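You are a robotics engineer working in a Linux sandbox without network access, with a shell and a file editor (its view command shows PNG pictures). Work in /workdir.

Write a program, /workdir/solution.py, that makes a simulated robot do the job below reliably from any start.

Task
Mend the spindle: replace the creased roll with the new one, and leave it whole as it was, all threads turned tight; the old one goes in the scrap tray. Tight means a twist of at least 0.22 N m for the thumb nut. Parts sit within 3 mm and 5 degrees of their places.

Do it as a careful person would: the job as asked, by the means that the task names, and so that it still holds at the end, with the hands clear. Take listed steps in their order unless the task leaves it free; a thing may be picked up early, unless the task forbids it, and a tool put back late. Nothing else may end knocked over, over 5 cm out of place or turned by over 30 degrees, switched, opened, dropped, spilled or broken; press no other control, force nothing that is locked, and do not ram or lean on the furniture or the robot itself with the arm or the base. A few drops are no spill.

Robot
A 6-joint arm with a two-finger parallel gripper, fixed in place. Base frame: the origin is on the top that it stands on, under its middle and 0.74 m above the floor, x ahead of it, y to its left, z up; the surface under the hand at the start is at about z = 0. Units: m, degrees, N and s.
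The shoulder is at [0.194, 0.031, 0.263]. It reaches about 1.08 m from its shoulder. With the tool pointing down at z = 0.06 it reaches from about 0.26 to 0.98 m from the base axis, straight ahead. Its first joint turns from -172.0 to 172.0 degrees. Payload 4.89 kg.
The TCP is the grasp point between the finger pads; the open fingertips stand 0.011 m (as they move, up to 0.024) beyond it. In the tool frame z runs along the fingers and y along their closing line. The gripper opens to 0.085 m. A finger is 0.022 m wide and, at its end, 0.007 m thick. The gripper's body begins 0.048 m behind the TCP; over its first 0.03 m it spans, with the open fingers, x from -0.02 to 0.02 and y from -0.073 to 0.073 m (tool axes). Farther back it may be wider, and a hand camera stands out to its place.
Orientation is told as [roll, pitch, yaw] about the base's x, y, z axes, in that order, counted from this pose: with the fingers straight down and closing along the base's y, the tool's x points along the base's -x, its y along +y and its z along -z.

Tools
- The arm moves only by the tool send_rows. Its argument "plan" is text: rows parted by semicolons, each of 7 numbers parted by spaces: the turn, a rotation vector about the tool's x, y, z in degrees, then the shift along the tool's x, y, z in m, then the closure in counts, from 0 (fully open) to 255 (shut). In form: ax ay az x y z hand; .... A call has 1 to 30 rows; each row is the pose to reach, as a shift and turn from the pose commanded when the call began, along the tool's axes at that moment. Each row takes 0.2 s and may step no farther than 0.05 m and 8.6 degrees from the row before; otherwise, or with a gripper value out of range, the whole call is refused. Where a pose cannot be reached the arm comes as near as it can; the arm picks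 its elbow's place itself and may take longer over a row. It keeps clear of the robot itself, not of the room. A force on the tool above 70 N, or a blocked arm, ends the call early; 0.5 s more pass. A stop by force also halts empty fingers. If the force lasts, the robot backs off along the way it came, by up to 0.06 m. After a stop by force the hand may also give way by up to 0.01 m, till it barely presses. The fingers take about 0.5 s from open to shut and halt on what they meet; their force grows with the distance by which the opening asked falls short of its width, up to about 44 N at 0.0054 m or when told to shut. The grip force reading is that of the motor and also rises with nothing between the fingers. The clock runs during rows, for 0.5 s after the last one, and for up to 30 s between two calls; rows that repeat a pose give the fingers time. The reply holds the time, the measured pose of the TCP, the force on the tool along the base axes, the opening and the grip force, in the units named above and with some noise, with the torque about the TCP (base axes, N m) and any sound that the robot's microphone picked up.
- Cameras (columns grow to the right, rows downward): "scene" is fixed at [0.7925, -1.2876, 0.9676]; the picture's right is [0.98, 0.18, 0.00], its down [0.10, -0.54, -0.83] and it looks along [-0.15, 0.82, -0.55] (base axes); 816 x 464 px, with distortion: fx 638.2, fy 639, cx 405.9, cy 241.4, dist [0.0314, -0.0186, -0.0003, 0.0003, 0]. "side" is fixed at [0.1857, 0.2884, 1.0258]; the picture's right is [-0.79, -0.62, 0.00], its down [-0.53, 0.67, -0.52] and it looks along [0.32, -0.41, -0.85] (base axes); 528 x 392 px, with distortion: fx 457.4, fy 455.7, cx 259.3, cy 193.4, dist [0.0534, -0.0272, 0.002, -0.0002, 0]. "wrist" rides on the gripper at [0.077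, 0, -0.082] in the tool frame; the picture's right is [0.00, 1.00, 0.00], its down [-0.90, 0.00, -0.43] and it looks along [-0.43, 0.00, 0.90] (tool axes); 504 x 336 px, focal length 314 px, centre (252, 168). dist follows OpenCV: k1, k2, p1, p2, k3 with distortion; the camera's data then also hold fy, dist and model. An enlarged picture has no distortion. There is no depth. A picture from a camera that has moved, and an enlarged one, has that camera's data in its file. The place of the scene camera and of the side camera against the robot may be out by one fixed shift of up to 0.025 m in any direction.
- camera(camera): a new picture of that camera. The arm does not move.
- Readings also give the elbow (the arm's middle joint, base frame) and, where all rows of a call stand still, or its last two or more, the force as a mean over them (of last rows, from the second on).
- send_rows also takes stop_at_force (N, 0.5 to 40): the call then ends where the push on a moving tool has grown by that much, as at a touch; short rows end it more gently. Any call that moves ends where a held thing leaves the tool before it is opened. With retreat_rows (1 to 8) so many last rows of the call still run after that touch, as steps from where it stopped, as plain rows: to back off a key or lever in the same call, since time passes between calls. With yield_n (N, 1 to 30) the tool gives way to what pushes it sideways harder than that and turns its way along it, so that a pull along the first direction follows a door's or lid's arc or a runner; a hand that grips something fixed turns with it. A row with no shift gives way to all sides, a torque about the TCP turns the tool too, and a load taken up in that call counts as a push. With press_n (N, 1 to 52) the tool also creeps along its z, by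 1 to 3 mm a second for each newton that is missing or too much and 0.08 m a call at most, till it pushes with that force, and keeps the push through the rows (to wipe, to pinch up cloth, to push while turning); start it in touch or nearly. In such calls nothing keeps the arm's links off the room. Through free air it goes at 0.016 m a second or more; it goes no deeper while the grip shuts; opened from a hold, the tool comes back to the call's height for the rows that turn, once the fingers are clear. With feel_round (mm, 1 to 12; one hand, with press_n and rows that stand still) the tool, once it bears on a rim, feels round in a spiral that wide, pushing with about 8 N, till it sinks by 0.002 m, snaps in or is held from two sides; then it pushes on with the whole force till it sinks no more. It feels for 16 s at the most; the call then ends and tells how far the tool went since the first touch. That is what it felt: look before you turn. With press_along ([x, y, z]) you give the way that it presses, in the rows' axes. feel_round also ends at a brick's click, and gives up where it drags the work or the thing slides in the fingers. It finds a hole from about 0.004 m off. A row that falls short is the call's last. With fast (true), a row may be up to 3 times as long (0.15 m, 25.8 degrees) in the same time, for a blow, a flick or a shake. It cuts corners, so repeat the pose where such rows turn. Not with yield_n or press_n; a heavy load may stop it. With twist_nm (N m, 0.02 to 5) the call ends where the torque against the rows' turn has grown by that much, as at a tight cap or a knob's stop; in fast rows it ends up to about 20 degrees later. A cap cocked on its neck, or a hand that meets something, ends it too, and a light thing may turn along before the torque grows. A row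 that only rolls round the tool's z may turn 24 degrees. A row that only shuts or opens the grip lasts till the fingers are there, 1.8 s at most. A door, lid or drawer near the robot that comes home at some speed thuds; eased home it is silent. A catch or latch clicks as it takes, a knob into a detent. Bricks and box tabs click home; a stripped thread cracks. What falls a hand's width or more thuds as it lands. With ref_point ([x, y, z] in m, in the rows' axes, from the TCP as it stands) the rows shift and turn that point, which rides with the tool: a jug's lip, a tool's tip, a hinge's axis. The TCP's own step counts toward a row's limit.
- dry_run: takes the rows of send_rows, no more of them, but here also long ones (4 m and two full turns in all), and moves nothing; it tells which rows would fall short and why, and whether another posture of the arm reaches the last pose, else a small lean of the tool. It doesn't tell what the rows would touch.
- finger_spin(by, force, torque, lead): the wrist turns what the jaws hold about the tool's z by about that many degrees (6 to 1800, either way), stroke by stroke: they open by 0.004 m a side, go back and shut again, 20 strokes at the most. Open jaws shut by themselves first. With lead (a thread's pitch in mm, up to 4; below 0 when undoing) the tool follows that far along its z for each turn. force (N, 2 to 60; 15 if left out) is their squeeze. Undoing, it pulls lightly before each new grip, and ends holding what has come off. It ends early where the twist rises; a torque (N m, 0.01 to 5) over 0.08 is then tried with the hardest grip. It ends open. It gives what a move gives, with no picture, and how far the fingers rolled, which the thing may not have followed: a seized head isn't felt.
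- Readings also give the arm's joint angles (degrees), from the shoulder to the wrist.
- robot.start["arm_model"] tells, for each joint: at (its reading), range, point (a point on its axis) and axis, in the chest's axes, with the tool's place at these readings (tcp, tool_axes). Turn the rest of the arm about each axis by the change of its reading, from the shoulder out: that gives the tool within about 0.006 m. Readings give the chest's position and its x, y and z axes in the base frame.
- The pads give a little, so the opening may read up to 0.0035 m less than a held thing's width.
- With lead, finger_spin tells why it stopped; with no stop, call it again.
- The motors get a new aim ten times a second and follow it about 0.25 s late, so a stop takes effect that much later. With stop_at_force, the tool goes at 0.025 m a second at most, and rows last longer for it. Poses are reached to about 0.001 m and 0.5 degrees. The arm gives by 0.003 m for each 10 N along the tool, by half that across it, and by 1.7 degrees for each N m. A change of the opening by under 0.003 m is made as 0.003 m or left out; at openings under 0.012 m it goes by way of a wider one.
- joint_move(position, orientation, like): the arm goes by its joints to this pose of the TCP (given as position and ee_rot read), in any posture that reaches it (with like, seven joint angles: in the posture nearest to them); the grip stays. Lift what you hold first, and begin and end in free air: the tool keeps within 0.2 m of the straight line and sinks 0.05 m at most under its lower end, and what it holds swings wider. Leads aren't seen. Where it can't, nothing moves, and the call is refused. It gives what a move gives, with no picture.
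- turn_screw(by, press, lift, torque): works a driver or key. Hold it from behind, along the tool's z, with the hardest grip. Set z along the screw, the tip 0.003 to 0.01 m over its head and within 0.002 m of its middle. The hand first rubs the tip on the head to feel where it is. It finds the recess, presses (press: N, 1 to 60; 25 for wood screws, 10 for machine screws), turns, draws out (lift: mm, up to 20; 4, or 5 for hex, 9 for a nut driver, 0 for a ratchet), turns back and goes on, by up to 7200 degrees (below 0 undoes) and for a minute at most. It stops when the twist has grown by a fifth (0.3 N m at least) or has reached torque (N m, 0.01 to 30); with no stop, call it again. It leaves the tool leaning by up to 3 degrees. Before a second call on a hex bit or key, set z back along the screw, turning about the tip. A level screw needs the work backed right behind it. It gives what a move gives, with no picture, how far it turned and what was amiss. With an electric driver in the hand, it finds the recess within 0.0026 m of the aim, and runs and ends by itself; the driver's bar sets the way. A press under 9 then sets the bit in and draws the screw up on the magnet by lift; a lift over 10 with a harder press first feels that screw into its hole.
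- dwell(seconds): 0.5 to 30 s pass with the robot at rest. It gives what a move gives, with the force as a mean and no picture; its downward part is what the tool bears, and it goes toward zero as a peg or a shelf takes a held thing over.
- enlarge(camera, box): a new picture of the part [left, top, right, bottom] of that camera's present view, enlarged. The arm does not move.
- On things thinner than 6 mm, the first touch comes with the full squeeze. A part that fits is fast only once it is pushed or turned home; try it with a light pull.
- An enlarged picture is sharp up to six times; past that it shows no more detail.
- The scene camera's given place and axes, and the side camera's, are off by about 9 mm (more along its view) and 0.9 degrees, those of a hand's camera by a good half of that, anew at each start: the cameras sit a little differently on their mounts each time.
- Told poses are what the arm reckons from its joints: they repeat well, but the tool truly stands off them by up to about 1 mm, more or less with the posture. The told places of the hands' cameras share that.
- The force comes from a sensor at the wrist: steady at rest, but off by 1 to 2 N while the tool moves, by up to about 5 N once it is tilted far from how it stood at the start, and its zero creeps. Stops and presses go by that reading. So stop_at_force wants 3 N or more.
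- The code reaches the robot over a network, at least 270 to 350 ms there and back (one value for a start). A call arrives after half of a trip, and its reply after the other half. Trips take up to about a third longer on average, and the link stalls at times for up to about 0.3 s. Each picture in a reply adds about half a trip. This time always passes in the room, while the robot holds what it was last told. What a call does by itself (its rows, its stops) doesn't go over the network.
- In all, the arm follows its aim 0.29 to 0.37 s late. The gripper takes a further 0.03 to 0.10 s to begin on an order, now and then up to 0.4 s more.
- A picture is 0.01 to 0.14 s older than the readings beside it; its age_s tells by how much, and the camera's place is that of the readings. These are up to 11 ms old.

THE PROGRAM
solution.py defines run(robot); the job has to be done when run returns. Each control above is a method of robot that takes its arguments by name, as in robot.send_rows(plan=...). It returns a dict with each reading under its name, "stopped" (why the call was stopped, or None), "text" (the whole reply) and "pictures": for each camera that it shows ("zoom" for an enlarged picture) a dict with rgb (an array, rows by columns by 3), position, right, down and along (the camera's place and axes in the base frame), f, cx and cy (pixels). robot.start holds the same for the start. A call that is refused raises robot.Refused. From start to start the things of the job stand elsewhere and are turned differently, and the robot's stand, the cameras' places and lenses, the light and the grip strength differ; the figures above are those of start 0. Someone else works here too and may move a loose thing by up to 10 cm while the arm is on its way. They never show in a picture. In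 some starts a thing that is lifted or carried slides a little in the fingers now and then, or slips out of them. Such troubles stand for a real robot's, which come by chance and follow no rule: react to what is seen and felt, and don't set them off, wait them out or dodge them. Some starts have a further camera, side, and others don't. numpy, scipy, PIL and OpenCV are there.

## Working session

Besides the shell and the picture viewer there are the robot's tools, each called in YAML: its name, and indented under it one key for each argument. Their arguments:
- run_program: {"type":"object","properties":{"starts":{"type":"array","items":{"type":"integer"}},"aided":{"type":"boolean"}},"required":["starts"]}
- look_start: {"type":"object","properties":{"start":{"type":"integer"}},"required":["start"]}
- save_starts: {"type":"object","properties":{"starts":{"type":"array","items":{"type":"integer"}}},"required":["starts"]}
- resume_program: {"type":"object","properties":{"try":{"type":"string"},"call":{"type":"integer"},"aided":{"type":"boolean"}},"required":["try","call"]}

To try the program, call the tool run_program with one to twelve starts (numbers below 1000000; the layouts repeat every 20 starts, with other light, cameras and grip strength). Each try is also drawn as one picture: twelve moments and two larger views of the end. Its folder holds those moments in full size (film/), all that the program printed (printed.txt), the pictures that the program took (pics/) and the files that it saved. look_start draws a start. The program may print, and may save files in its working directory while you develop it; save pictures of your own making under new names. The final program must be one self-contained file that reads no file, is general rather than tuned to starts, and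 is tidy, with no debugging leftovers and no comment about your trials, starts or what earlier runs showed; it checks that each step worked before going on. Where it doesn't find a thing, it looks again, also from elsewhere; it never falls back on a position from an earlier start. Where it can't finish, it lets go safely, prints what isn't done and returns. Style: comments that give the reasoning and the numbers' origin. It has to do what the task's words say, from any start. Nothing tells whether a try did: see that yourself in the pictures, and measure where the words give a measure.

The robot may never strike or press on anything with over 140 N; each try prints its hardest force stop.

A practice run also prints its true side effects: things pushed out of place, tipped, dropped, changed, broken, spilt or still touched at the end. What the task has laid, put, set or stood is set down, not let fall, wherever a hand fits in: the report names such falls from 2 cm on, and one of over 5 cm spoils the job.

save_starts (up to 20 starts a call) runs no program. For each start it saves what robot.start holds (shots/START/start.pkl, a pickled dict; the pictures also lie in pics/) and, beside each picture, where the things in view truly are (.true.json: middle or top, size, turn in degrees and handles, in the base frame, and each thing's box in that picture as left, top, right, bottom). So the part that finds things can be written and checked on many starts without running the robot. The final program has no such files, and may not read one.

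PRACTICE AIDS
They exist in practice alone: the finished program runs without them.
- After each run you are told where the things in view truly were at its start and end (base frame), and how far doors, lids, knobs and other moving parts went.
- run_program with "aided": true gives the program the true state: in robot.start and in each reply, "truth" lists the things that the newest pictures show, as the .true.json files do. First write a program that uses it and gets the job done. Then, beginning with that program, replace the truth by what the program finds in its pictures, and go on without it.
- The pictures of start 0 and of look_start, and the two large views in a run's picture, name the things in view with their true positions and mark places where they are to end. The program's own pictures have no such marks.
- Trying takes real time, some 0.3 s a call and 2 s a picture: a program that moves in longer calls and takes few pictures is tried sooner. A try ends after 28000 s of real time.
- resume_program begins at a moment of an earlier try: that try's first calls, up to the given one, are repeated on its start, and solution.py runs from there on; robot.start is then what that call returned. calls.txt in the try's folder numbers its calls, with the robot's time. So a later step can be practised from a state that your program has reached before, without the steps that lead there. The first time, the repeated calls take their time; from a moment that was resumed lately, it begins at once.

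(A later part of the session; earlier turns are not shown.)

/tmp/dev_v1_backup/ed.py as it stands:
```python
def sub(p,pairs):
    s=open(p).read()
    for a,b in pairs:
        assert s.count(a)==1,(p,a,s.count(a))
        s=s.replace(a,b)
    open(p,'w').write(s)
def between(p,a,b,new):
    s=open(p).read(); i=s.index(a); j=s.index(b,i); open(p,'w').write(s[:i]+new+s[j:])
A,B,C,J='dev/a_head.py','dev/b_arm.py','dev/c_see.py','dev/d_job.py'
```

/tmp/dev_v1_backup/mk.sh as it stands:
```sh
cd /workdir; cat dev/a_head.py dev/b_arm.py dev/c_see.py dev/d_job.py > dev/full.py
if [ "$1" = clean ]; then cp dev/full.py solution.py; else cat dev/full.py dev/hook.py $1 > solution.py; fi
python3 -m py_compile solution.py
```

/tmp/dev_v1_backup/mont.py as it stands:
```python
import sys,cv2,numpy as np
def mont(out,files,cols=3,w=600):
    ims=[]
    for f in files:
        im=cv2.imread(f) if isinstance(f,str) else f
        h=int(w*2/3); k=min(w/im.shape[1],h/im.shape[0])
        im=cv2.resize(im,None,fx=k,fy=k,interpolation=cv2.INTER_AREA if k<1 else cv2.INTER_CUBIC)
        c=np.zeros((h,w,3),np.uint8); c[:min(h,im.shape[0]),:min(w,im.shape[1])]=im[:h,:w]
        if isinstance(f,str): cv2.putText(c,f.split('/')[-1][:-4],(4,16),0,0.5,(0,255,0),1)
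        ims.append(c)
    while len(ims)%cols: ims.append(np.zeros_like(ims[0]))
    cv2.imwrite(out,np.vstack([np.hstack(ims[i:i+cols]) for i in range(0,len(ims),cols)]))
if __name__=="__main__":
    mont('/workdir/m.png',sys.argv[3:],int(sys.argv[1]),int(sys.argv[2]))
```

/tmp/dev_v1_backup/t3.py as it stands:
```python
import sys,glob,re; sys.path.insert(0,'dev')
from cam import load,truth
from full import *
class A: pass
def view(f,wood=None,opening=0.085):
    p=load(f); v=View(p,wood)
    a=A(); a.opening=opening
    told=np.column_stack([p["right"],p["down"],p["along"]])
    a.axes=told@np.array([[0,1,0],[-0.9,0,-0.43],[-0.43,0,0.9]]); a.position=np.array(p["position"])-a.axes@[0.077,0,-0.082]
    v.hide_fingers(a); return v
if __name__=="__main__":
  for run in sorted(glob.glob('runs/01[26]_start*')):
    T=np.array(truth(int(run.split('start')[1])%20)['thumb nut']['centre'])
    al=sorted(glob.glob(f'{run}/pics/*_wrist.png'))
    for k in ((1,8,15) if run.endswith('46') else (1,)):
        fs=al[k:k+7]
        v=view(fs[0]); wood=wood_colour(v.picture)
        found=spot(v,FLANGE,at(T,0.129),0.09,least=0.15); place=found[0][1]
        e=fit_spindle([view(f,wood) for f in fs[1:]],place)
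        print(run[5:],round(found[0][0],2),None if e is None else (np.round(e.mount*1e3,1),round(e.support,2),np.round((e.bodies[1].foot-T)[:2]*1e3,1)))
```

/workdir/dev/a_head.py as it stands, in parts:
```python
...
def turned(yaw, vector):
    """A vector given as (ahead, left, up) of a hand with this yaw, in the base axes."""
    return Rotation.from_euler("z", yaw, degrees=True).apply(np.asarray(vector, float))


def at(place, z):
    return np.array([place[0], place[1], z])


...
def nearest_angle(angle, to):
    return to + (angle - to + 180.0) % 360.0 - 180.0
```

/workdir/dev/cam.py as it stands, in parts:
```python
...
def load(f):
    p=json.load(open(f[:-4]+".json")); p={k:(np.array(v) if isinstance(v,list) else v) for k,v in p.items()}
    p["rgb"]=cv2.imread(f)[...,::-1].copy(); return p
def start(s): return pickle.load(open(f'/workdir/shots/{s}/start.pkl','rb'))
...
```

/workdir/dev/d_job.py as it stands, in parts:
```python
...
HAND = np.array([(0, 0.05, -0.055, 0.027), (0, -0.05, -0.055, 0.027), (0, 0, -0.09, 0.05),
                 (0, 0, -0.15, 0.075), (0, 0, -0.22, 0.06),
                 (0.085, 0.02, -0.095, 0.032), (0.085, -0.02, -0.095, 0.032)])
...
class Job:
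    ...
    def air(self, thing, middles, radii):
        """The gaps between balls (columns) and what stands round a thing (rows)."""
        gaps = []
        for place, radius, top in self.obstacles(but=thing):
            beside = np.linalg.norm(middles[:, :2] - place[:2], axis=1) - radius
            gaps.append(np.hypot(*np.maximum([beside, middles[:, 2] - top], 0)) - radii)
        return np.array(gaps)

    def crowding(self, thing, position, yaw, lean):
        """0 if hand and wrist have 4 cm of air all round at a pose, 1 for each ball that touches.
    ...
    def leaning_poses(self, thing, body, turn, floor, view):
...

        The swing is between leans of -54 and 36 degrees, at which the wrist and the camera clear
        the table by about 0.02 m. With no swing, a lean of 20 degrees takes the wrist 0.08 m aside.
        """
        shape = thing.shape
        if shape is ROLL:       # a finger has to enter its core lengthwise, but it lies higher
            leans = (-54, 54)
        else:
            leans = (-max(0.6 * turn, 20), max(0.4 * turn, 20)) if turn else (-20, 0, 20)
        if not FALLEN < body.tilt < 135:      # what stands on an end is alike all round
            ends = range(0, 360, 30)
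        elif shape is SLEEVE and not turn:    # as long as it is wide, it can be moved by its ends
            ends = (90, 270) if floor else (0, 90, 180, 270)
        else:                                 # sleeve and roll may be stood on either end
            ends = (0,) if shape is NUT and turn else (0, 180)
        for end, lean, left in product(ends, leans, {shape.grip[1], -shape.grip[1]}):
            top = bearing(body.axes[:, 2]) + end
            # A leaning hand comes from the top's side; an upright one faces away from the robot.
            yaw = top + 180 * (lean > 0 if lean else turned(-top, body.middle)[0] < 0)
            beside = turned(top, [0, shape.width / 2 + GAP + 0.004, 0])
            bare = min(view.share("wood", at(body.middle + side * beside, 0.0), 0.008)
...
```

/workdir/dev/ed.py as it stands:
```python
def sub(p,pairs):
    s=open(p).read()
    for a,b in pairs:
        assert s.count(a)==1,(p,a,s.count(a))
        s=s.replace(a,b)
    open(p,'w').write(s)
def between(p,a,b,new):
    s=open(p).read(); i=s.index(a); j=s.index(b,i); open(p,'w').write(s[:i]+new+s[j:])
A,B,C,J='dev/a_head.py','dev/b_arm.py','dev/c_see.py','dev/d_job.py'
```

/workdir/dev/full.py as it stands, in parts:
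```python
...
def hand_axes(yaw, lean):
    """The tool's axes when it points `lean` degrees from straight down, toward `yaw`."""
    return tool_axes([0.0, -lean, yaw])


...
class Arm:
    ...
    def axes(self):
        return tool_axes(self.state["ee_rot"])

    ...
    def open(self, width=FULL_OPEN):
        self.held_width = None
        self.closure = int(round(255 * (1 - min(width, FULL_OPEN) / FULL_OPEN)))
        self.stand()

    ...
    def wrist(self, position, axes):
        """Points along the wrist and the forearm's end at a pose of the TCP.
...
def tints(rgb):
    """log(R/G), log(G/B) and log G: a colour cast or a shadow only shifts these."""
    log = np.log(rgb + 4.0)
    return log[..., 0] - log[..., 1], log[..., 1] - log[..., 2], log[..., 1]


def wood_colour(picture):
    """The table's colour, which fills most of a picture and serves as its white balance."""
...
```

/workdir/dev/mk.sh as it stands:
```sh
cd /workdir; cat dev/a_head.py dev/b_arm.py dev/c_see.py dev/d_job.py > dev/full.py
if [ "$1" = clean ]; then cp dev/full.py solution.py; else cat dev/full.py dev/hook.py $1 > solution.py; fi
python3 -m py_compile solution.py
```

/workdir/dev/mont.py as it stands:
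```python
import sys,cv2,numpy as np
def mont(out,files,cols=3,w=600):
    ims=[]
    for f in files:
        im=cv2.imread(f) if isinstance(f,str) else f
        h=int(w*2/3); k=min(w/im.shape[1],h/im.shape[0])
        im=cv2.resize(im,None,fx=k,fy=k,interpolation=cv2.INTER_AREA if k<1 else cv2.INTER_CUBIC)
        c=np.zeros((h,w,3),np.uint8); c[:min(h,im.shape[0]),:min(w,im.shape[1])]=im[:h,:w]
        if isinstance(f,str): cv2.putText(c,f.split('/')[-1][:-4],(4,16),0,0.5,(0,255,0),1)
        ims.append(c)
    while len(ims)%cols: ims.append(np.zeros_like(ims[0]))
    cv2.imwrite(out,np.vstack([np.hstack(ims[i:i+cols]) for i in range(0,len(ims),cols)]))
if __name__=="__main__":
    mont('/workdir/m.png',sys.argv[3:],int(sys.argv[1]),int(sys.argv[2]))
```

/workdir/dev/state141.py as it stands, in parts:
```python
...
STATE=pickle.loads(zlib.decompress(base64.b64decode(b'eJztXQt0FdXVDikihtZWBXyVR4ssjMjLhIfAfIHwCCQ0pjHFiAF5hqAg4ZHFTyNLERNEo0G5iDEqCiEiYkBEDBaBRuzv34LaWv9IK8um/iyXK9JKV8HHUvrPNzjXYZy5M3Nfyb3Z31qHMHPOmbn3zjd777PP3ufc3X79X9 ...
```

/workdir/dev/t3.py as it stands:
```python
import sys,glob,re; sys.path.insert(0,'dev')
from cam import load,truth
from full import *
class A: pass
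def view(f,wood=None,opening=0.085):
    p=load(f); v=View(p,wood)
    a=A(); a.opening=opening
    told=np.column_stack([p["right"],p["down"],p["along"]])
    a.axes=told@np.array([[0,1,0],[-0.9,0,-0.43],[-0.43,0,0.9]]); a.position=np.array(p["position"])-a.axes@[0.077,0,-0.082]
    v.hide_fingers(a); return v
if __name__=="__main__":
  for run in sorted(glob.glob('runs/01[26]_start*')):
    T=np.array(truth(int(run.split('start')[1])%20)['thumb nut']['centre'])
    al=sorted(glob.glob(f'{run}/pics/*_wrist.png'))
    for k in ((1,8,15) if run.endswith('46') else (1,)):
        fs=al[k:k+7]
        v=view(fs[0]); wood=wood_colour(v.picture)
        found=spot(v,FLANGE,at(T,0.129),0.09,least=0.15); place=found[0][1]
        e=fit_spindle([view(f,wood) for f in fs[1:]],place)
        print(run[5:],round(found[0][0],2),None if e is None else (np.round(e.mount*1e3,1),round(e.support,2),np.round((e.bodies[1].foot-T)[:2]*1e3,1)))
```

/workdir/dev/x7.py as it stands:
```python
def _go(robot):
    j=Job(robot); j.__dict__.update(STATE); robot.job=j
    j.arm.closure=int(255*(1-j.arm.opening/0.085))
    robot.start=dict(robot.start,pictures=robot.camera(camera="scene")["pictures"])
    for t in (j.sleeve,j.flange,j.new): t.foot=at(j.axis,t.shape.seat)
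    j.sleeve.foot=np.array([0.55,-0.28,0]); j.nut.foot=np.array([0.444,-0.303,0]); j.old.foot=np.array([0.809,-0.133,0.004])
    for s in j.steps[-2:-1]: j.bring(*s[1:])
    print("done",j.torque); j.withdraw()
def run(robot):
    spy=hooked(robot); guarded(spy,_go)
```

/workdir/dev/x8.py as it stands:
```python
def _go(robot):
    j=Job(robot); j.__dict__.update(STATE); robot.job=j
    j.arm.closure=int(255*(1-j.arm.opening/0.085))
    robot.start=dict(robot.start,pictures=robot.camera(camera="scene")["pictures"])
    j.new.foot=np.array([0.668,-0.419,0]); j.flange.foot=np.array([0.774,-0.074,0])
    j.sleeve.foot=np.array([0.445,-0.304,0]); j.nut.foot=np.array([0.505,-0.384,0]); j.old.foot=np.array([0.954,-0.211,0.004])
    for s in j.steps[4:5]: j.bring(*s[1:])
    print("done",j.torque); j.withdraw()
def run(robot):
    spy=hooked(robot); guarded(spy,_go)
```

```bash
cd /workdir && dev/L 052_start141; cat > dev/t33.py <<'E'
import sys; sys.path.insert(0,'/workdir/dev')
from t22 import *
exec(open('dev/state141.py').read())
st=pickle.load(open('shots/1/start.pkl','rb'))
j=Job(NS(start=st)); j.__dict__.update(STATE)
for t in (j.sleeve,j.flange,j.new): t.foot=at(j.axis,t.shape.seat)
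j.sleeve.foot=np.array([0.572,-0.195,0]); j.nut.foot=np.array([0.444,-0.303,0]); j.old.foot=np.array([0.809,-0.133,0.004])
M=np.array([0.572,-0.195,0.013])
for end in (0,90,180,270):
  for lean in (-54,-40,-20,0,20,36):
    top=84+end; yaw=top+180*(lean>0)
    tips=M+turned(top,[0.003,0,0]); axes=hand_axes(yaw,lean); p=tips-0.0237*axes[:,2]
    g=j.air(j.sleeve,p+HAND[:,:3]@axes.T,HAND[:,3])
    print(end,lean,round(nearest_angle(yaw,-19)+19),np.round(g.min(axis=0)*1e3),g.min(axis=1).argmin(),round(j.crowding(j.sleeve,p,yaw,lean),2))
E
python3 dev/t33.py
```

```text
[1] pick brake sleeve
[1] find brake sleeve
[5] recognise brake sleeve at [ 0.572 -0.197  0.   ] sup [0.19, 0.86] tilt 90 head -96 err [-1.2  0.3 -0.1] tilt 90 yaw 174.0
[5] confirm brake sleeve 
[9] recognise brake sleeve at [ 0.571 -0.195  0.   ] sup [0.21, 0.83] tilt 90 head 84 err [-0.9  0.5 -0.1] tilt 90 yaw 174.0
[9] fetch brake sleeve 
[10] EXC in roomiest Unfinished('the arm has no room at a place of the brake sleeve')
[10] EXC in roomiest Unfinished('the arm has no room at a place of the brake sleeve')
[10] EXC in roomiest Unfinished('the arm has no room at a place of the brake sleeve')
[10] EXC in fetch Unfinished('the brake sleeve lies where the hand cannot take it')
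[10] EXC in pick Unfinished('the brake sleeve lies where the hand cannot take it')
[10] Traceback (most recent call last):
0 -54 103 [-27.  21. -50. -47.  16. -32. -10.] 5 inf
0 -40 103 [-27.  22. -50. -66. -13. -20.   7.] 5 inf
0 -20 103 [-27.  30. -43. -75.  -2.  27.  45.] 5 inf
0 0 103 [-13.  43. -17. -40.  27.  71.  84.] 5 28.83
0 20 -77 [ 30. -27. -43. -75.  -2.  -2. -32.] 5 inf
0 36 -77 [ 23. -27. -50. -71. -14.   9. -17.] 5 inf
90 -54 -167 [ 28. -27. -25. -20.  42.   5. -32.] 5 63.3
90 -40 -167 [ 39. -27. -31. -39.  12.  14. -21.] 5 60.1
90 -20 -167 [ 42. -27. -32. -58.  10.  42.  17.] 5 59.59
90 0 -167 [ 50. -27. -16. -40.  27.  77.  58.] 5 34.75
90 20 13 [-27.  42. -32. -58.  10.  -5.  25.] 5 61.93
90 36 13 [-27.  40. -33. -45.   7.  10.  24.] 5 57.59
180 -54 -77 [ 62.  36.  54.  59. 119.  55.  39.] 0 2.13
180 -40 -77 [ 63.  43.  53.  64. 124.  27.   6.] 5 2.74
180 -20 -77 [ 64.  20.  21.  15.  70.  -5. -32.] 5 14.78
180 0 -77 [ 46.  -7. -12. -36.  29. -15. -32.] 5 38.94
180 20 103 [ 20.  64.  21.  15.  70.  72. 104.] 5 2.67
180 36 103 [ 39.  64.  47.  55. 113.  54.  91.] 5 1.84
270 -54 13 [28. 60. 13. -5. -9. 28. 51.] 6 inf
270 -40 13 [27. 63. 39. 19. 36. -1. 28.] 5 4.38
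270 -20 13 [  4.  65.  15.   7.  62. -32.   7.] 5 15.94
270 0 13 [-21.  53. -13. -36.  29. -30.   8.] 5 38.7
270 20 -167 [65.  4. 15.  7. 62. 38. 28.] 5 5.85
270 36 -167 [64. 23. 38. 29. 50.  2. -9.] 3 5.59
```

```bash
cd /workdir && python3 - <<'E'
import sys; sys.path.insert(0,'dev')
from ed import *
sub(J,[('ends = (90, 270) if floor else (0, 90, 180, 270)','ends = range(0, 360, 90)'),
('if turn else (-20, 0, 20)','if turn else (-36, -20, 0, 20)')])
E
sh dev/mk.sh "dev/state141.py dev/x7.py"
```

```text
(no output)
```

resume_program:
  try: "051_start141"
  call: 243
  aided: true

```text
start 141: the program ran to its end; ended at 846 s after 105 calls; force stops 0; side effects: none; picture: runs/053_start141/film.png
truly, at the start (base frame, m): lower flange middle [0.523, -0.113, 0.041], turned -45.0 degrees; new roll middle [0.592, -0.314, 0.06], turned -142.0 degrees; upper flange middle [0.523, -0.113, 0.153], turned -45.0 degrees; brake sleeve middle [0.523, -0.113, 0.188], turned -45.0 degrees; thumb nut middle [0.523, -0.113, 0.212], turned -45.0 degrees; creased roll middle [0.523, -0.113, 0.085], turned -45.0 degrees; film scrap top [0.802, -0.133, 0.004], turned -44.0 degrees
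truly, at the end (base frame, m): lower flange middle [0.523, -0.114, 0.041], turned -45.0 degrees; new roll middle [0.522, -0.114, 0.085], turned -71.0 degrees; upper flange middle [0.523, -0.113, 0.153], turned -50.0 degrees; brake sleeve middle [0.523, -0.113, 0.188], turned 120.0 degrees; thumb nut middle [0.444, -0.303, 0.012], turned -58.0 degrees; creased roll middle [0.809, -0.133, 0.064], turned -161.0 degrees; film scrap top [0.802, -0.133, 0.004], turned -44.0 degrees
done 0.0
```

```bash
cd /workdir && dev/L 053_start141 | cut -c1-150; sh dev/mk.sh "dev/state126.py dev/x8.py"
```

```text
[1] pick brake sleeve
[1] find brake sleeve
[5] recognise brake sleeve at [ 0.57  -0.198  0.   ] sup [0.19, 0.83] tilt 90 head -96 err [-1.2  0.3 -0.1] tilt 90 yaw 174.0
[5] confirm brake sleeve 
[9] recognise brake sleeve at [ 0.571 -0.195  0.   ] sup [0.19, 0.83] tilt 90 head -96 err [-1.   0.5 -0. ] tilt 90 yaw 174.0
[9] fetch brake sleeve 
[10] EXC in roomiest Unfinished('the arm has no room at a place of the brake sleeve')
[10] EXC in roomiest Unfinished('the arm has no room at a place of the brake sleeve')
[12] roomiest brake sleeve [ 0.57  -0.206  0.037] yaw 84 lean 20 crowd 2.59
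[19] park brake sleeve
[21] roomiest brake sleeve [ 0.672 -0.371  0.037] yaw -12 lean 20 crowd 0.00
[22] still_bare True
[25] check_hold hold [ 2.2  0.3 38.1] lean 20.0 False sup 0.60 err [0.6 0.6 0.3] tilt 90 yaw 78.0
[28] lower (0.0, 0.022) -> 0.0012 hold [ 2.2  0.3 38.1] lean 20.0 None sup 0.60 err [0.3 0.4 0.2] tilt 90 yaw 77.0
[30] find brake sleeve
[34] recognise brake sleeve at [ 0.686 -0.374  0.   ] sup [0.24, 0.95] tilt 90 head 168 err [-0.5  0.1 -0.1] tilt 90 yaw 78.0
[34] confirm brake sleeve 
[38] recognise brake sleeve at [ 0.683 -0.374  0.   ] sup [0.18, 0.81] tilt 90 head -12 err [-0.6 -0.2 -0.1] tilt 90 yaw 78.0
[38] fetch brake sleeve 
[42] roomiest brake sleeve [ 0.666 -0.371  0.029] yaw -12 lean 36 crowd 0.00
[49] park brake sleeve
[68] roomiest brake sleeve [ 0.695 -0.363  0.029] yaw 38 lean -54 crowd 1.93
[69] still_bare True
[70] SLID brake sleeve [-5.6  0.3 23.  90. ] -> [-5.8 -0.1 22.9  1. ] z 0.033 t 777.1 held since 763.5
[72] check_hold hold [-15.3   0.5  30.3] lean -55.0 True sup 0.92 err [-0.8  0.1 -0. ] tilt 1 yaw 146.0
[74] lower (0.0, 0.022) -> 0.0003 hold [-15.3   0.5  30.3] lean -55.0 None sup 0.92 err [-0.4  0.8  0.3] tilt 1 yaw 146.0
[76] find brake sleeve
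[79] recognise brake sleeve at [ 0.684 -0.373  0.   ] sup [0.95] tilt 0 head 0 err [-0.5  0.5  0. ] tilt 0 yaw 146.0
[81] roomiest brake sleeve [ 0.684 -0.374  0.03 ] yaw 14 lean 0 crowd 0.00
[87] recognise brake sleeve at [ 0.684 -0.374  0.   ] sup [0.93] tilt 0 head 0 err [-0.1  0.2  0. ] tilt 0 yaw 146.0
[87] sight brake sleeve ok
[91] check_hold hold [-0.4  0.3 30.4] lean 0.5 True sup 0.91 err [ 0.5  0.3 -0.7] tilt 0 yaw 146.0
[91] stack brake sleeve
[93] roomiest brake sleeve [ 0.522 -0.113  0.206] yaw -12 lean 0 crowd 3.15
[96] check_hold hold [-0.3  0.4 30.5] lean 0.4 True sup 0.93 err [ 0.2 -0.2 -0.8] tilt 0 yaw 120.0
[99] lower (0.176, 0.216) -> -0.0007 hold [-0.3  0.4 30.5] lean 0.4 None sup 0.93 err [ 0.3  0.3 -0.7] tilt 0 yaw 120.0
[104] locate brake sleeve [ 0.5233 -0.1132  0.1748] err [ 0.3 -0.2 -1.2] tilt 0 yaw 120.0
[104] seated brake sleeve True
```

resume_program:
  try: "051_start126"
  call: 137
  aided: true

```text
start 126: the program ran to its end; ended at 579 s after 62 calls; force stops 0; side effects: none; picture: runs/054_start126/film.png
truly, at the start (base frame, m): lower flange middle [0.594, -0.184, 0.041], turned -45.0 degrees; new roll middle [0.668, -0.419, 0.06], turned -77.0 degrees; upper flange middle [0.594, -0.184, 0.153], turned -45.0 degrees; brake sleeve middle [0.594, -0.184, 0.188], turned -45.0 degrees; thumb nut middle [0.594, -0.184, 0.212], turned -45.0 degrees; creased roll middle [0.594, -0.184, 0.085], turned -45.0 degrees; film scrap top [0.947, -0.209, 0.004], turned -9.0 degrees; film spindle leaflet middle [0.554, 0.22, 0.133], turned -62.0 degrees
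truly, at the end (base frame, m): lower flange middle [0.594, -0.184, 0.041], turned -46.0 degrees; new roll middle [0.595, -0.184, 0.085], turned -132.0 degrees; upper flange middle [0.774, -0.074, 0.024], turned -44.0 degrees; brake sleeve middle [0.445, -0.304, 0.012], turned -45.0 degrees; thumb nut middle [0.505, -0.384, 0.012], turned -43.0 degrees; creased roll middle [0.954, -0.211, 0.064], turned -121.0 degrees; film scrap top [0.947, -0.209, 0.004], turned -9.0 degrees
done 0.0
```

```bash
cd /workdir && dev/L 054_start126 | cut -c1-150; sh dev/mk.sh clean
```

```text
[1] pick new roll
[1] find new roll
[5] recognise new roll at [ 0.783 -0.302  0.   ] sup [0.09, 0.89] tilt 91 head -102 err [-0.8 -2.5  0.2] tilt 90 yaw -12.0
[5] confirm new roll 
[9] recognise new roll at [ 0.796 -0.287  0.   ] sup [0.07, 0.87] tilt 90 head 78 err [-0.4 -1.7 -0.2] tilt 90 yaw -12.0
[9] fetch new roll 
[17] roomiest new roll [ 0.741 -0.338  0.061] yaw 78 lean 54 crowd 0.00
[24] park new roll
[26] roomiest new roll [ 0.375 -0.144  0.122] yaw -17 lean -36 crowd 0.00
[27] still_bare True
[28] SLID new roll [-30.7 -45.   56.6  92. ] -> [-30.5 -44.2  56.3 178. ] z 0.119 t 498.9 held since 490.7
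[29] SLID new roll [-30.5 -44.2  56.3 178. ] -> [-30.2 -44.2  55.6 176. ] z 0.082 t 500.3 held since 490.7
[30] check_hold hold [-62.5 -45.3 106.2] lean -33.0 True sup 1.00 err [-0.5 -0.   0. ] tilt 176 yaw -148.0
[31] SLID new roll [-30.2 -44.2  55.6 176. ] -> [-29.9 -43.4  56.  179. ] z 0.082 t 504.3 held since 490.7
[33] lower (0.0, 0.022) -> 0.0013 hold [-62.5 -45.3 106.2] lean -33.0 None sup 1.00 err [ 0.  -0.7  0.3] tilt 179 yaw -148.0
[35] find new roll
[38] recognise new roll at [ 0.354 -0.183  0.   ] sup [0.95] tilt 0 head 0 err [-0.2 -0.9 -0.2] tilt 180 yaw -148.0
[40] roomiest new roll [ 0.31  -0.179  0.123] yaw 76 lean 35 crowd 0.00
[44] recognise new roll at [ 0.354 -0.184  0.   ] sup [0.88] tilt 0 head 0 err [-0.4  0.1 -0.5] tilt 180 yaw -148.0
[44] sight new roll ok
[49] check_hold hold [ 65.7 -44.5 103.9] lean 35.1 True sup 0.87 err [-1.   0.3 -0.2] tilt 180 yaw -149.0
[49] stack new roll
[51] roomiest new roll [ 0.55  -0.192  0.148] yaw 92 lean 35 crowd 2.55
[53] check_hold hold [ 66.5 -44.7 103.4] lean 35.3 True sup 0.87 err [-0.1 -0.3 -0.6] tilt 179 yaw -132.0
[57] lower (0.025, 0.055) -> -0.0001 hold [ 66.5 -44.7 103.4] lean 35.3 None sup 0.87 err [-1.  -1.1 -0.2] tilt 179 yaw -132.0
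[61] locate new roll [ 0.5942 -0.185   0.0245] err [-0.8 -1.  -0.5] tilt 180 yaw -132.0
[61] seated new roll True
```

```bash
cd /workdir && python3 - <<'E'
import glob,re,collections
n=0;c=collections.Counter()
for f in sorted(glob.glob('runs/0*/log.txt')):
    L=[l for l in open(f)]
    if not any(' survey ' in l for l in L): continue
    n+=1
    cur=None; ev=[]; pos=None
    for l in L:
        m=re.match(r'\[\d+\] (pick|park|stack|scrap|screw_on) (.*)',l)
        if m: cur=m.group(1)+' '+m.group(2).strip().split()[-1]
        m=re.match(r'\[\d+\]   \. .* t [0-9.]+ (\[.*?\])',l)
        if m: pos=eval(m.group(1))
        if re.match(r'\[\d+\] recover',l): ev.append(f"{cur}@{pos[2]:.2f}"); c[cur.split()[1]]+=1
    out=open(f.replace('log.txt','printed.txt')).read().strip()[:60]
    if ev or 'mended' not in out: print(f[5:-8],ev,'OK' if 'mended' in out else out)
print(n,c)
E
```

```text
011_start1 [] ^^^^^^^^^^^^^^^^^^^^^^^^^
  File "solution.py", line 862, in
012_start1 ['park flange@0.10', 'stack flange@0.28'] ion.py", line 996, in mend
    self.bring(thing, self.pick, 
012_start2 [] 
012_start5 [] ion.py", line 996, in mend
    self.bring(thing, self.pick, 
012_start9 [] ion.py", line 996, in mend
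    self.bring(thing, self.pick, 
016_start41 [] elf.scrap, self.scrapped)
    ~~~~~~~~~~^^^^^^^^^^^^^^^^^^^^
016_start43 ['park sleeve@0.12', 'park flange@0.08'] elf.scrap, self.scrapped)
    ~~~~~~~~~~^^^^^^^^^^^^^^^^^^^^
016_start44 [] elf.scrap, self.scrapped)
    ~~~~~~~~~~^^^^^^^^^^^^^^^^^^^^
016_start47 [] elf.scrap, self.scrapped)
    ~~~~~~~~~~^^^^^^^^^^^^^^^^^^^^
016_start48 [] elf.scrap, self.scrapped)
    ~~~~~~~~~~^^^^^^^^^^^^^^^^^^^^
016_start50 [] elf.scrap, self.scrapped)
    ~~~~~~~~~~^^^^^^^^^^^^^^^^^^^^
016_start51 [] elf.scrap, self.scrapped)
    ~~~~~~~~~~^^^^^^^^^^^^^^^^^^^^
017_start46 [] 
020_start43 ['stack roll@0.26'] OK
021_start53 ['stack roll@0.26', 'stack flange@0.29', 'stack flange@0.20', 'stack sleeve@0.20'] OK
021_start58 [] Stopped: the arm was stopped on its way (stopped in row 3: t
021_start60 ['park sleeve@0.23'] Stopped: the brake sleeve could not be gripped. Not done: pu
029_start58 [] Stopped: the thumb nut sticks on the rod. Not done: take off
033_start68 ['stack flange@0.18'] OK
033_start71 ['park sleeve@0.27', 'stack sleeve@0.27'] OK
033_start72 ['park flange@0.08'] OK
035_start76 [] Stopped: the thumb nut was not found on the table. Not done:
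035_start78 [] Stopped: the arm has no room at a place of the brake sleeve.
035_start79 ['park flange@0.07'] OK
035_start80 ['stack sleeve@0.24'] OK
035_start83 ['screw_on nut@0.27'] OK
035_start85 ['park sleeve@0.05'] OK
037_start78 ['park sleeve@0.20', 'park nut@0.27'] Stopped: the thumb nut could not be gripped. Not done: screw
038_start78 ['park sleeve@0.27', 'park nut@0.21'] Stopped: the arm has no room at a place of the thumb nut. No
039_start78 ['park flange@0.10', 'park nut@0.26'] OK
040_start89 ['park flange@0.07'] OK
040_start91 ['park sleeve@0.25'] OK
040_start93 [] Stopped: the scrap tray was not found. Not done: scrap the c
040_start94 ['scrap roll@0.29'] OK
040_start95 ['stack flange@0.17'] OK
048_start116 ['park roll@0.36', 'stack sleeve@0.14'] OK
048_start119 ['stack flange@0.26', 'stack flange@0.29'] OK
050_start126 ['park nut@0.10'] Stopped: the arm has no room at a place of the new roll. Not
051_start126 ['stack roll@0.29'] Stopped: the arm has no room at a place of the new roll. Not
051_start139 ['scrap roll@0.22', 'scrap roll@0.19', 'screw_on nut@0.26'] OK
051_start141 ['stack sleeve@0.27', 'stack sleeve@0.22'] Stopped: the brake sleeve was not found on the table. Not do
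051_start142 ['stack sleeve@0.27'] OK
96 Counter({'sleeve': 14, 'flange': 13, 'roll': 7, 'nut': 6})
```

```bash
cd /workdir && sh dev/mk.sh clean && awk 'length>100' solution.py; cp solution.py dev/clean_v3.py; sh dev/mk.sh
```

```text
(no output)
```

run_program:
  starts: [147,148,149,150,151,152,153,154,155,156,157,158]
  aided: true

```text
start 147: the program ran to its end; ended at 846 s after 242 calls; force stops 0; side effects: none; picture: runs/055_start147/film.png
truly, at the start (base frame, m): lower flange middle [0.523, -0.255, 0.041], turned -45.0 degrees; new roll middle [0.566, -0.492, 0.06], turned -158.0 degrees; upper flange middle [0.523, -0.255, 0.153], turned -45.0 degrees; brake sleeve middle [0.523, -0.255, 0.188], turned -45.0 degrees; thumb nut middle [0.523, -0.255, 0.212], turned -45.0 degrees; creased roll middle [0.523, -0.255, 0.085], turned -45.0 degrees; film scrap top [0.808, -0.412, 0.004], turned -47.0 degrees; film spindle leaflet middle [0.544, 0.05, 0.133], turned -51.0 degrees
truly, at the end (base frame, m): lower flange middle [0.523, -0.255, 0.04], turned -46.0 degrees; new roll middle [0.522, -0.254, 0.085], turned -89.0 degrees; upper flange middle [0.523, -0.255, 0.152], turned -42.0 degrees; brake sleeve middle [0.523, -0.255, 0.188], turned -43.0 degrees; thumb nut middle [0.523, -0.255, 0.212], turned -81.0 degrees; creased roll middle [0.815, -0.414, 0.064], turned -107.0 degrees; film scrap top [0.808, -0.412, 0.004], turned -47.0 degrees; film spindle leaflet middle [0.544, 0.05, 0.133], turned -51.0 degrees
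The spindle is mended; the thumb nut took 0.43 N m.

start 148: the program ran to its end; ended at 889 s after 254 calls; force stops 0; side effects: none; picture: runs/055_start148/film.png
truly, at the start (base frame, m): lower flange middle [0.559, -0.148, 0.041], turned -45.0 degrees; new roll middle [0.62, -0.338, 0.06], turned 31.0 degrees; upper flange middle [0.559, -0.148, 0.153], turned -45.0 degrees; brake sleeve middle [0.559, -0.148, 0.188], turned -45.0 degrees; thumb nut middle [0.559, -0.148, 0.212], turned -45.0 degrees; creased roll middle [0.559, -0.148, 0.085], turned -45.0 degrees; film scrap top [0.836, -0.207, 0.004], turned -22.0 degrees
truly, at the end (base frame, m): lower flange middle [0.559, -0.149, 0.04], turned -46.0 degrees; new roll middle [0.559, -0.149, 0.085], turned 90.0 degrees; upper flange middle [0.558, -0.149, 0.152], turned -46.0 degrees; brake sleeve middle [0.559, -0.149, 0.188], turned -46.0 degrees; thumb nut middle [0.559, -0.148, 0.212], turned -81.0 degrees; creased roll middle [0.843, -0.208, 0.064], turned -155.0 degrees
The spindle is mended; the thumb nut took 0.41 N m.

start 149: the program ran to its end; ended at 846 s after 243 calls; force stops 0; side effects: none; picture: runs/055_start149/film.png
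truly, at the start (base frame, m): lower flange middle [0.523, -0.255, 0.041], turned -45.0 degrees; new roll middle [0.639, -0.365, 0.06], turned -55.0 degrees; upper flange middle [0.523, -0.255, 0.153], turned -45.0 degrees; brake sleeve middle [0.523, -0.255, 0.188], turned -45.0 degrees; thumb nut middle [0.523, -0.255, 0.212], turned -45.0 degrees; creased roll middle [0.523, -0.255, 0.085], turned -45.0 degrees; film scrap top [0.877, -0.439, 0.004], turned -65.0 degrees
truly, at the end (base frame, m): lower flange middle [0.523, -0.255, 0.04], turned -46.0 degrees; new roll middle [0.524, -0.255, 0.085], turned -44.0 degrees; upper flange middle [0.523, -0.255, 0.152], turned -44.0 degrees; brake sleeve middle [0.523, -0.254, 0.188], turned -44.0 degrees; thumb nut middle [0.523, -0.255, 0.212], turned -82.0 degrees; creased roll middle [0.883, -0.438, 0.064], turned -116.0 degrees; film scrap top [0.877, -0.438, 0.004], turned -65.0 degrees
The spindle is mended; the thumb nut took 0.41 N m.

start 150: the program ran to its end; ended at 848 s after 249 calls; force stops 0; side effects: none; picture: runs/055_start150/film.png
truly, at the start (base frame, m): lower flange middle [0.453, -0.255, 0.041], turned -45.0 degrees; new roll middle [0.451, -0.483, 0.06], turned 38.0 degrees; upper flange middle [0.453, -0.255, 0.153], turned -45.0 degrees; brake sleeve middle [0.453, -0.255, 0.188], turned -45.0 degrees; thumb nut middle [0.453, -0.255, 0.212], turned -45.0 degrees; creased roll middle [0.453, -0.255, 0.085], turned -45.0 degrees; film scrap top [0.834, -0.338, 0.004], turned -35.0 degrees
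truly, at the end (base frame, m): lower flange middle [0.452, -0.255, 0.04], turned -46.0 degrees; new roll middle [0.452, -0.254, 0.085], turned 117.0 degrees; upper flange middle [0.453, -0.255, 0.152], turned -45.0 degrees; brake sleeve middle [0.453, -0.255, 0.188], turned -67.0 degrees; thumb nut middle [0.453, -0.255, 0.212], turned -93.0 degrees; creased roll middle [0.84, -0.338, 0.064], turned -109.0 degrees; film scrap top [0.834, -0.338, 0.004], turned -35.0 degrees
The spindle is mended; the thumb nut took 0.39 N m.

start 151: the program ran to its end; ended at 881 s after 280 calls; force stops 0; side effects: none; picture: runs/055_start151/film.png
truly, at the start (base frame, m): lower flange middle [0.559, -0.148, 0.041], turned -45.0 degrees; new roll middle [0.559, -0.355, 0.06], turned -34.0 degrees; upper flange middle [0.559, -0.148, 0.153], turned -45.0 degrees; brake sleeve middle [0.559, -0.148, 0.188], turned -45.0 degrees; thumb nut middle [0.559, -0.148, 0.212], turned -45.0 degrees; creased roll middle [0.559, -0.148, 0.085], turned -45.0 degrees; film scrap top [0.881, -0.228, 0.004], turned -28.0 degrees
truly, at the end (base frame, m): lower flange middle [0.559, -0.149, 0.04], turned -45.0 degrees; new roll middle [0.558, -0.15, 0.085], turned 35.0 degrees; upper flange middle [0.558, -0.149, 0.152], turned -45.0 degrees; brake sleeve middle [0.559, -0.149, 0.188], turned -45.0 degrees; thumb nut middle [0.559, -0.148, 0.212], turned -87.0 degrees; creased roll middle [0.886, -0.228, 0.064], turned -104.0 degrees; film scrap top [0.881, -0.228, 0.004], turned -28.0 degrees; film spindle leaflet middle [0.613, 0.168, 0.133], turned -35.0 degrees
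The spindle is mended; the thumb nut took 0.35 N m.

start 152: the program ran to its end; ended at 843 s after 261 calls; force stops 0; side effects: none; picture: runs/055_start152/film.png
truly, at the start (base frame, m): lower flange middle [0.45, 0.29, 0.041], turned 0.0 degrees; new roll middle [0.644, 0.207, 0.06], turned 100.0 degrees; upper flange middle [0.45, 0.29, 0.153], turned 0.0 degrees; brake sleeve middle [0.45, 0.29, 0.188], turned 0.0 degrees; thumb nut middle [0.45, 0.29, 0.212], turned 0.0 degrees; creased roll middle [0.45, 0.29, 0.085], turned 0.0 degrees; film scrap top [0.752, 0.464, 0.004], turned -24.0 degrees
truly, at the end (base frame, m): lower flange middle [0.45, 0.29, 0.04], turned 0.0 degrees; new roll middle [0.45, 0.29, 0.085], turned 170.0 degrees; upper flange middle [0.45, 0.29, 0.152], turned 0.0 degrees; brake sleeve middle [0.45, 0.29, 0.188], turned -1.0 degrees; thumb nut middle [0.45, 0.29, 0.212], turned -56.0 degrees; creased roll middle [0.753, 0.471, 0.064], turned -81.0 degrees; film scrap top [0.752, 0.464, 0.004], turned -24.0 degrees
The spindle is mended; the thumb nut took 0.37 N m.

start 153: the program ran to its end; ended at 811 s after 240 calls; force stops 0; side effects: none; picture: runs/055_start153/film.png
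truly, at the start (base frame, m): lower flange middle [0.45, 0.19, 0.041], turned 0.0 degrees; new roll middle [0.648, 0.143, 0.06], turned 96.0 degrees; upper flange middle [0.45, 0.19, 0.153], turned 0.0 degrees; brake sleeve middle [0.45, 0.19, 0.188], turned 0.0 degrees; thumb nut middle [0.45, 0.19, 0.212], turned 0.0 degrees; creased roll middle [0.45, 0.19, 0.085], turned 0.0 degrees; film scrap top [0.799, 0.373, 0.004], turned 20.0 degrees
truly, at the end (base frame, m): lower flange middle [0.45, 0.19, 0.04], turned 0.0 degrees; new roll middle [0.449, 0.19, 0.085], turned 165.0 degrees; upper flange middle [0.45, 0.19, 0.152], turned 0.0 degrees; brake sleeve middle [0.45, 0.19, 0.188], turned 0.0 degrees; thumb nut middle [0.45, 0.19, 0.212], turned -35.0 degrees; creased roll middle [0.802, 0.374, 0.064], turned -78.0 degrees; film scrap top [0.799, 0.373, 0.004], turned 20.0 degrees
The spindle is mended; the thumb nut took 0.38 N m.

start 154: the program ran to its end; ended at 55 s after 25 calls; force stops 0; side effects: none; picture: runs/055_start154/film.png
truly, at the start (base frame, m): lower flange middle [0.523, -0.255, 0.041], turned -45.0 degrees; new roll middle [0.637, -0.361, 0.06], turned 64.0 degrees; upper flange middle [0.523, -0.255, 0.153], turned -45.0 degrees; brake sleeve middle [0.523, -0.255, 0.188], turned -45.0 degrees; thumb nut middle [0.523, -0.255, 0.212], turned -45.0 degrees; creased roll middle [0.523, -0.255, 0.085], turned -45.0 degrees; film scrap top [0.872, -0.44, 0.004], turned -73.0 degrees; film spindle leaflet middle [0.482, 0.194, 0.133], turned -54.0 degrees
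truly, at the end (base frame, m): lower flange middle [0.523, -0.255, 0.041], turned -45.0 degrees; new roll middle [0.637, -0.361, 0.06], turned 64.0 degrees; upper flange middle [0.523, -0.255, 0.153], turned -45.0 degrees; brake sleeve middle [0.523, -0.255, 0.188], turned -45.0 degrees; thumb nut middle [0.523, -0.255, 0.212], turned -45.0 degrees; creased roll middle [0.523, -0.255, 0.085], turned -45.0 degrees; film scrap top [0.872, -0.44, 0.004], turned -73.0 degrees
Stopped: the scrap tray was not found. Not done: take off the thumb nut; take off the brake sleeve; take off the upper flange; scrap the creased roll; put on the new roll; put on the upper flange; put on the brake sleeve; screw the thumb nut tight.

start 155: the program ran to its end; ended at 828 s after 237 calls; force stops 0; side effects: none; picture: runs/055_start155/film.png
truly, at the start (base frame, m): lower flange middle [0.255, 0.382, 0.041], turned 45.0 degrees; new roll middle [0.42, 0.454, 0.06], turned 80.0 degrees; upper flange middle [0.255, 0.382, 0.153], turned 45.0 degrees; brake sleeve middle [0.255, 0.382, 0.188], turned 45.0 degrees; thumb nut middle [0.255, 0.382, 0.212], turned 45.0 degrees; creased roll middle [0.255, 0.382, 0.085], turned 45.0 degrees; film scrap top [0.305, 0.732, 0.004], turned 22.0 degrees
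truly, at the end (base frame, m): lower flange middle [0.255, 0.382, 0.04], turned 43.0 degrees; new roll middle [0.255, 0.381, 0.085], turned 139.0 degrees; upper flange middle [0.255, 0.382, 0.152], turned 44.0 degrees; brake sleeve middle [0.255, 0.382, 0.188], turned 44.0 degrees; thumb nut middle [0.255, 0.382, 0.212], turned -3.0 degrees; creased roll middle [0.305, 0.739, 0.064], turned -35.0 degrees; film scrap top [0.305, 0.732, 0.004], turned 22.0 degrees
The spindle is mended; the thumb nut took 0.35 N m.

start 156: the program ran to its end; ended at 853 s after 239 calls; force stops 0; side effects: none; picture: runs/055_start156/film.png
truly, at the start (base frame, m): lower flange middle [0.523, -0.113, 0.041], turned -45.0 degrees; new roll middle [0.639, -0.388, 0.06], turned -17.0 degrees; upper flange middle [0.523, -0.113, 0.153], turned -45.0 degrees; brake sleeve middle [0.523, -0.113, 0.188], turned -45.0 degrees; thumb nut middle [0.523, -0.113, 0.212], turned -45.0 degrees; creased roll middle [0.523, -0.113, 0.085], turned -45.0 degrees; film scrap top [0.752, -0.179, 0.004], turned -58.0 degrees
truly, at the end (base frame, m): lower flange middle [0.523, -0.113, 0.04], turned -45.0 degrees; new roll middle [0.524, -0.112, 0.085], turned 53.0 degrees; upper flange middle [0.524, -0.113, 0.152], turned -48.0 degrees; brake sleeve middle [0.524, -0.113, 0.188], turned -50.0 degrees; thumb nut middle [0.523, -0.113, 0.212], turned -90.0 degrees; creased roll middle [0.758, -0.182, 0.064], turned -66.0 degrees; film scrap top [0.752, -0.179, 0.004], turned -58.0 degrees; film spindle leaflet middle [0.55, 0.155, 0.133], turned -50.0 degrees; scrap tray middle [0.752, -0.179, 0.018], turned -58.0 degrees
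The spindle is mended; the thumb nut took 0.38 N m.

start 157: the program ran to its end; ended at 840 s after 239 calls; force stops 0; side effects: none; picture: runs/055_start157/film.png
truly, at the start (base frame, m): lower flange middle [0.453, -0.255, 0.041], turned -45.0 degrees; new roll middle [0.58, -0.523, 0.06], turned 91.0 degrees; upper flange middle [0.453, -0.255, 0.153], turned -45.0 degrees; brake sleeve middle [0.453, -0.255, 0.188], turned -45.0 degrees; thumb nut middle [0.453, -0.255, 0.212], turned -45.0 degrees; creased roll middle [0.453, -0.255, 0.085], turned -45.0 degrees; film scrap top [0.781, -0.302, 0.004], turned -32.0 degrees
truly, at the end (base frame, m): lower flange middle [0.453, -0.255, 0.04], turned -45.0 degrees; new roll middle [0.452, -0.255, 0.085], turned 161.0 degrees; upper flange middle [0.452, -0.255, 0.152], turned -45.0 degrees; brake sleeve middle [0.452, -0.254, 0.188], turned -45.0 degrees; thumb nut middle [0.453, -0.255, 0.212], turned -86.0 degrees; creased roll middle [0.785, -0.302, 0.064], turned -137.0 degrees; film scrap top [0.781, -0.302, 0.004], turned -32.0 degrees
The spindle is mended; the thumb nut took 0.39 N m.

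start 158: the program ran to its end; ended at 826 s after 235 calls; force stops 0; side effects: none; picture: runs/055_start158/film.png
truly, at the start (base frame, m): lower flange middle [0.523, -0.113, 0.041], turned -45.0 degrees; new roll middle [0.704, -0.155, 0.06], turned 129.0 degrees; upper flange middle [0.523, -0.113, 0.153], turned -45.0 degrees; brake sleeve middle [0.523, -0.113, 0.188], turned -45.0 degrees; thumb nut middle [0.523, -0.113, 0.212], turned -45.0 degrees; creased roll middle [0.523, -0.113, 0.085], turned -45.0 degrees; film scrap top [0.865, -0.29, 0.004], turned -55.0 degrees
truly, at the end (base frame, m): lower flange middle [0.523, -0.113, 0.04], turned -45.0 degrees; new roll middle [0.522, -0.113, 0.085], turned 139.0 degrees; upper flange middle [0.523, -0.113, 0.152], turned -45.0 degrees; brake sleeve middle [0.523, -0.113, 0.188], turned -46.0 degrees; thumb nut middle [0.523, -0.113, 0.212], turned -96.0 degrees; creased roll middle [0.872, -0.289, 0.064], turned -161.0 degrees; film scrap top [0.865, -0.29, 0.004], turned -55.0 degrees
The spindle is mended; the thumb nut took 0.42 N m.
```

```bash
cd /workdir && sh dev/mk.sh clean; sh dev/T $(cd runs; ls -d 055_*) 2>&1 | grep -v -E "SLID|feel_round|fastened True|NONE" | cut -c1-150
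```

```text
== 055_start147
== 055_start148
[157] MOVED upper flange [ 0.599 -0.479  0.024] -> [ 0.66  -0.451  0.024] tilt 0 hand [0.5984, -0.4782, 0.1097]
== 055_start149
== 055_start150
[180] MOVED brake sleeve [ 0.692 -0.154  0.012] -> [ 0.747 -0.144  0.013] tilt 2 hand [0.6919, -0.1538, 0.09]
[181] MOVED brake sleeve [ 0.747 -0.144  0.013] -> [ 0.759 -0.141  0.012] tilt 0 hand [0.6919, -0.1538, 0.09]
== 055_start151
[173] HEARD ['heard: thud']
[173] STOP stopped in row 11: the held thing left the tool; the commanded pose is now the measured one
[173] EXC in stack Lost()
[175] seated upper flange False
== 055_start152
[126] MOVED new roll [0.644 0.207 0.06 ] -> [0.7   0.279 0.06 ] tilt 0 hand [0.6154, 0.2417, 0.1228]
== 055_start153
== 055_start154
[24] EXC in survey Unfinished('the scrap tray was not found')
== 055_start155
== 055_start156
== 055_start157
[63] still_bare False
== 055_start158
```

```bash
cd /workdir && ls runs/055_start154/pics | grep png | tr '\n' ' '; cat > dev/t34.py <<'E'
import sys; sys.path.insert(0,'/workdir/dev')
from t22 import *
from picof import mount_of
run='055_start154'
fs=sorted(glob.glob(f'runs/{run}/pics/*wrist.png'))[1:]
wood=wood_colour(load(fs[0])); print(wood,np.round(tints(wood),3))
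ims=[]
for k in (0,7,8,9):
    v=view(fs[k],wood); w=wood_colour(v.picture); print(k,w,np.round(tints(w),3))
    m=np.dstack([v.colours[c] for c in ('grey','wood','orange')])*255
    ims.append((v.rgb.astype(np.uint8)[...,::-1].copy(),m.astype(np.uint8)))
mont('m.png',[a for a,b in ims]+[b for a,b in ims],4,320)
E
python3 dev/t34.py
```

```text
000_scene.png 000_side.png 000_wrist.png 002_wrist.png 005_wrist.png 007_wrist.png 010_wrist.png 012_wrist.png 015_wrist.png 017_wrist.png 020_wrist.png 022_wrist.png 025_wrist.png 028_wrist.png 030_wrist.png [132.56 114.86  92.66] [0.139 0.207 4.778]
0 [132.56 114.86  92.66] [0.139 0.207 4.778]
7 [97.86     81.2      64.240005] [0.179 0.222 4.445]
8 [68.28 61.2  52.88] [0.103 0.137 4.177]
9 [168.84 121.8   85.52] [0.318 0.34  4.835]
```

View /workdir/m.png

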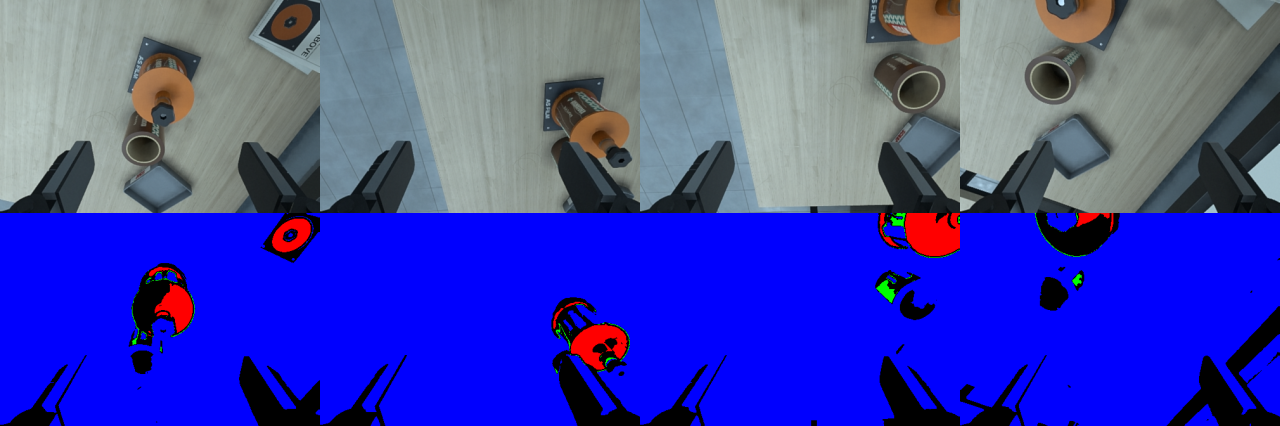

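save_starts:
  starts: [154,1000,1001,1002,1003,1004,1005,1006,1007,1008,1009,1010,1011,1012,1013,1014,1015,1016,1017,1018]

```text
shots/154: start.pkl, pics/000_scene.true.json, pics/000_wrist.true.json, pics/000_side.true.json
shots/1000: start.pkl, pics/000_scene.true.json, pics/000_wrist.true.json, pics/000_side.true.json
shots/1001: start.pkl, pics/000_scene.true.json, pics/000_wrist.true.json, pics/000_side.true.json
shots/1002: start.pkl, pics/000_scene.true.json, pics/000_wrist.true.json, pics/000_side.true.json
shots/1003: start.pkl, pics/000_scene.true.json, pics/000_wrist.true.json, pics/000_side.true.json
shots/1004: start.pkl, pics/000_scene.true.json, pics/000_wrist.true.json, pics/000_side.true.json
shots/1005: start.pkl, pics/000_scene.true.json, pics/000_wrist.true.json, pics/000_side.true.json
shots/1006: start.pkl, pics/000_scene.true.json, pics/000_wrist.true.json, pics/000_side.true.json
shots/1007: start.pkl, pics/000_scene.true.json, pics/000_wrist.true.json, pics/000_side.true.json
shots/1008: start.pkl, pics/000_scene.true.json, pics/000_wrist.true.json, pics/000_side.true.json
shots/1009: start.pkl, pics/000_scene.true.json, pics/000_wrist.true.json, pics/000_side.true.json
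shots/1010: start.pkl, pics/000_scene.true.json, pics/000_wrist.true.json, pics/000_side.true.json
shots/1011: start.pkl, pics/000_scene.true.json, pics/000_wrist.true.json, pics/000_side.true.json
shots/1012: start.pkl, pics/000_scene.true.json, pics/000_wrist.true.json, pics/000_side.true.json
shots/1013: start.pkl, pics/000_scene.true.json, pics/000_wrist.true.json, pics/000_side.true.json
shots/1014: start.pkl, pics/000_scene.true.json, pics/000_wrist.true.json, pics/000_side.true.json
shots/1015: start.pkl, pics/000_scene.true.json, pics/000_wrist.true.json, pics/000_side.true.json
shots/1016: start.pkl, pics/000_scene.true.json, pics/000_wrist.true.json, pics/000_side.true.json
shots/1017: start.pkl, pics/000_scene.true.json, pics/000_wrist.true.json, pics/000_side.true.json
shots/1018: start.pkl, pics/000_scene.true.json, pics/000_wrist.true.json, pics/000_side.true.json
```

```bash
cd /workdir && ls shots | wc -l; du -sh shots
```

```text
40
130M	shots
```

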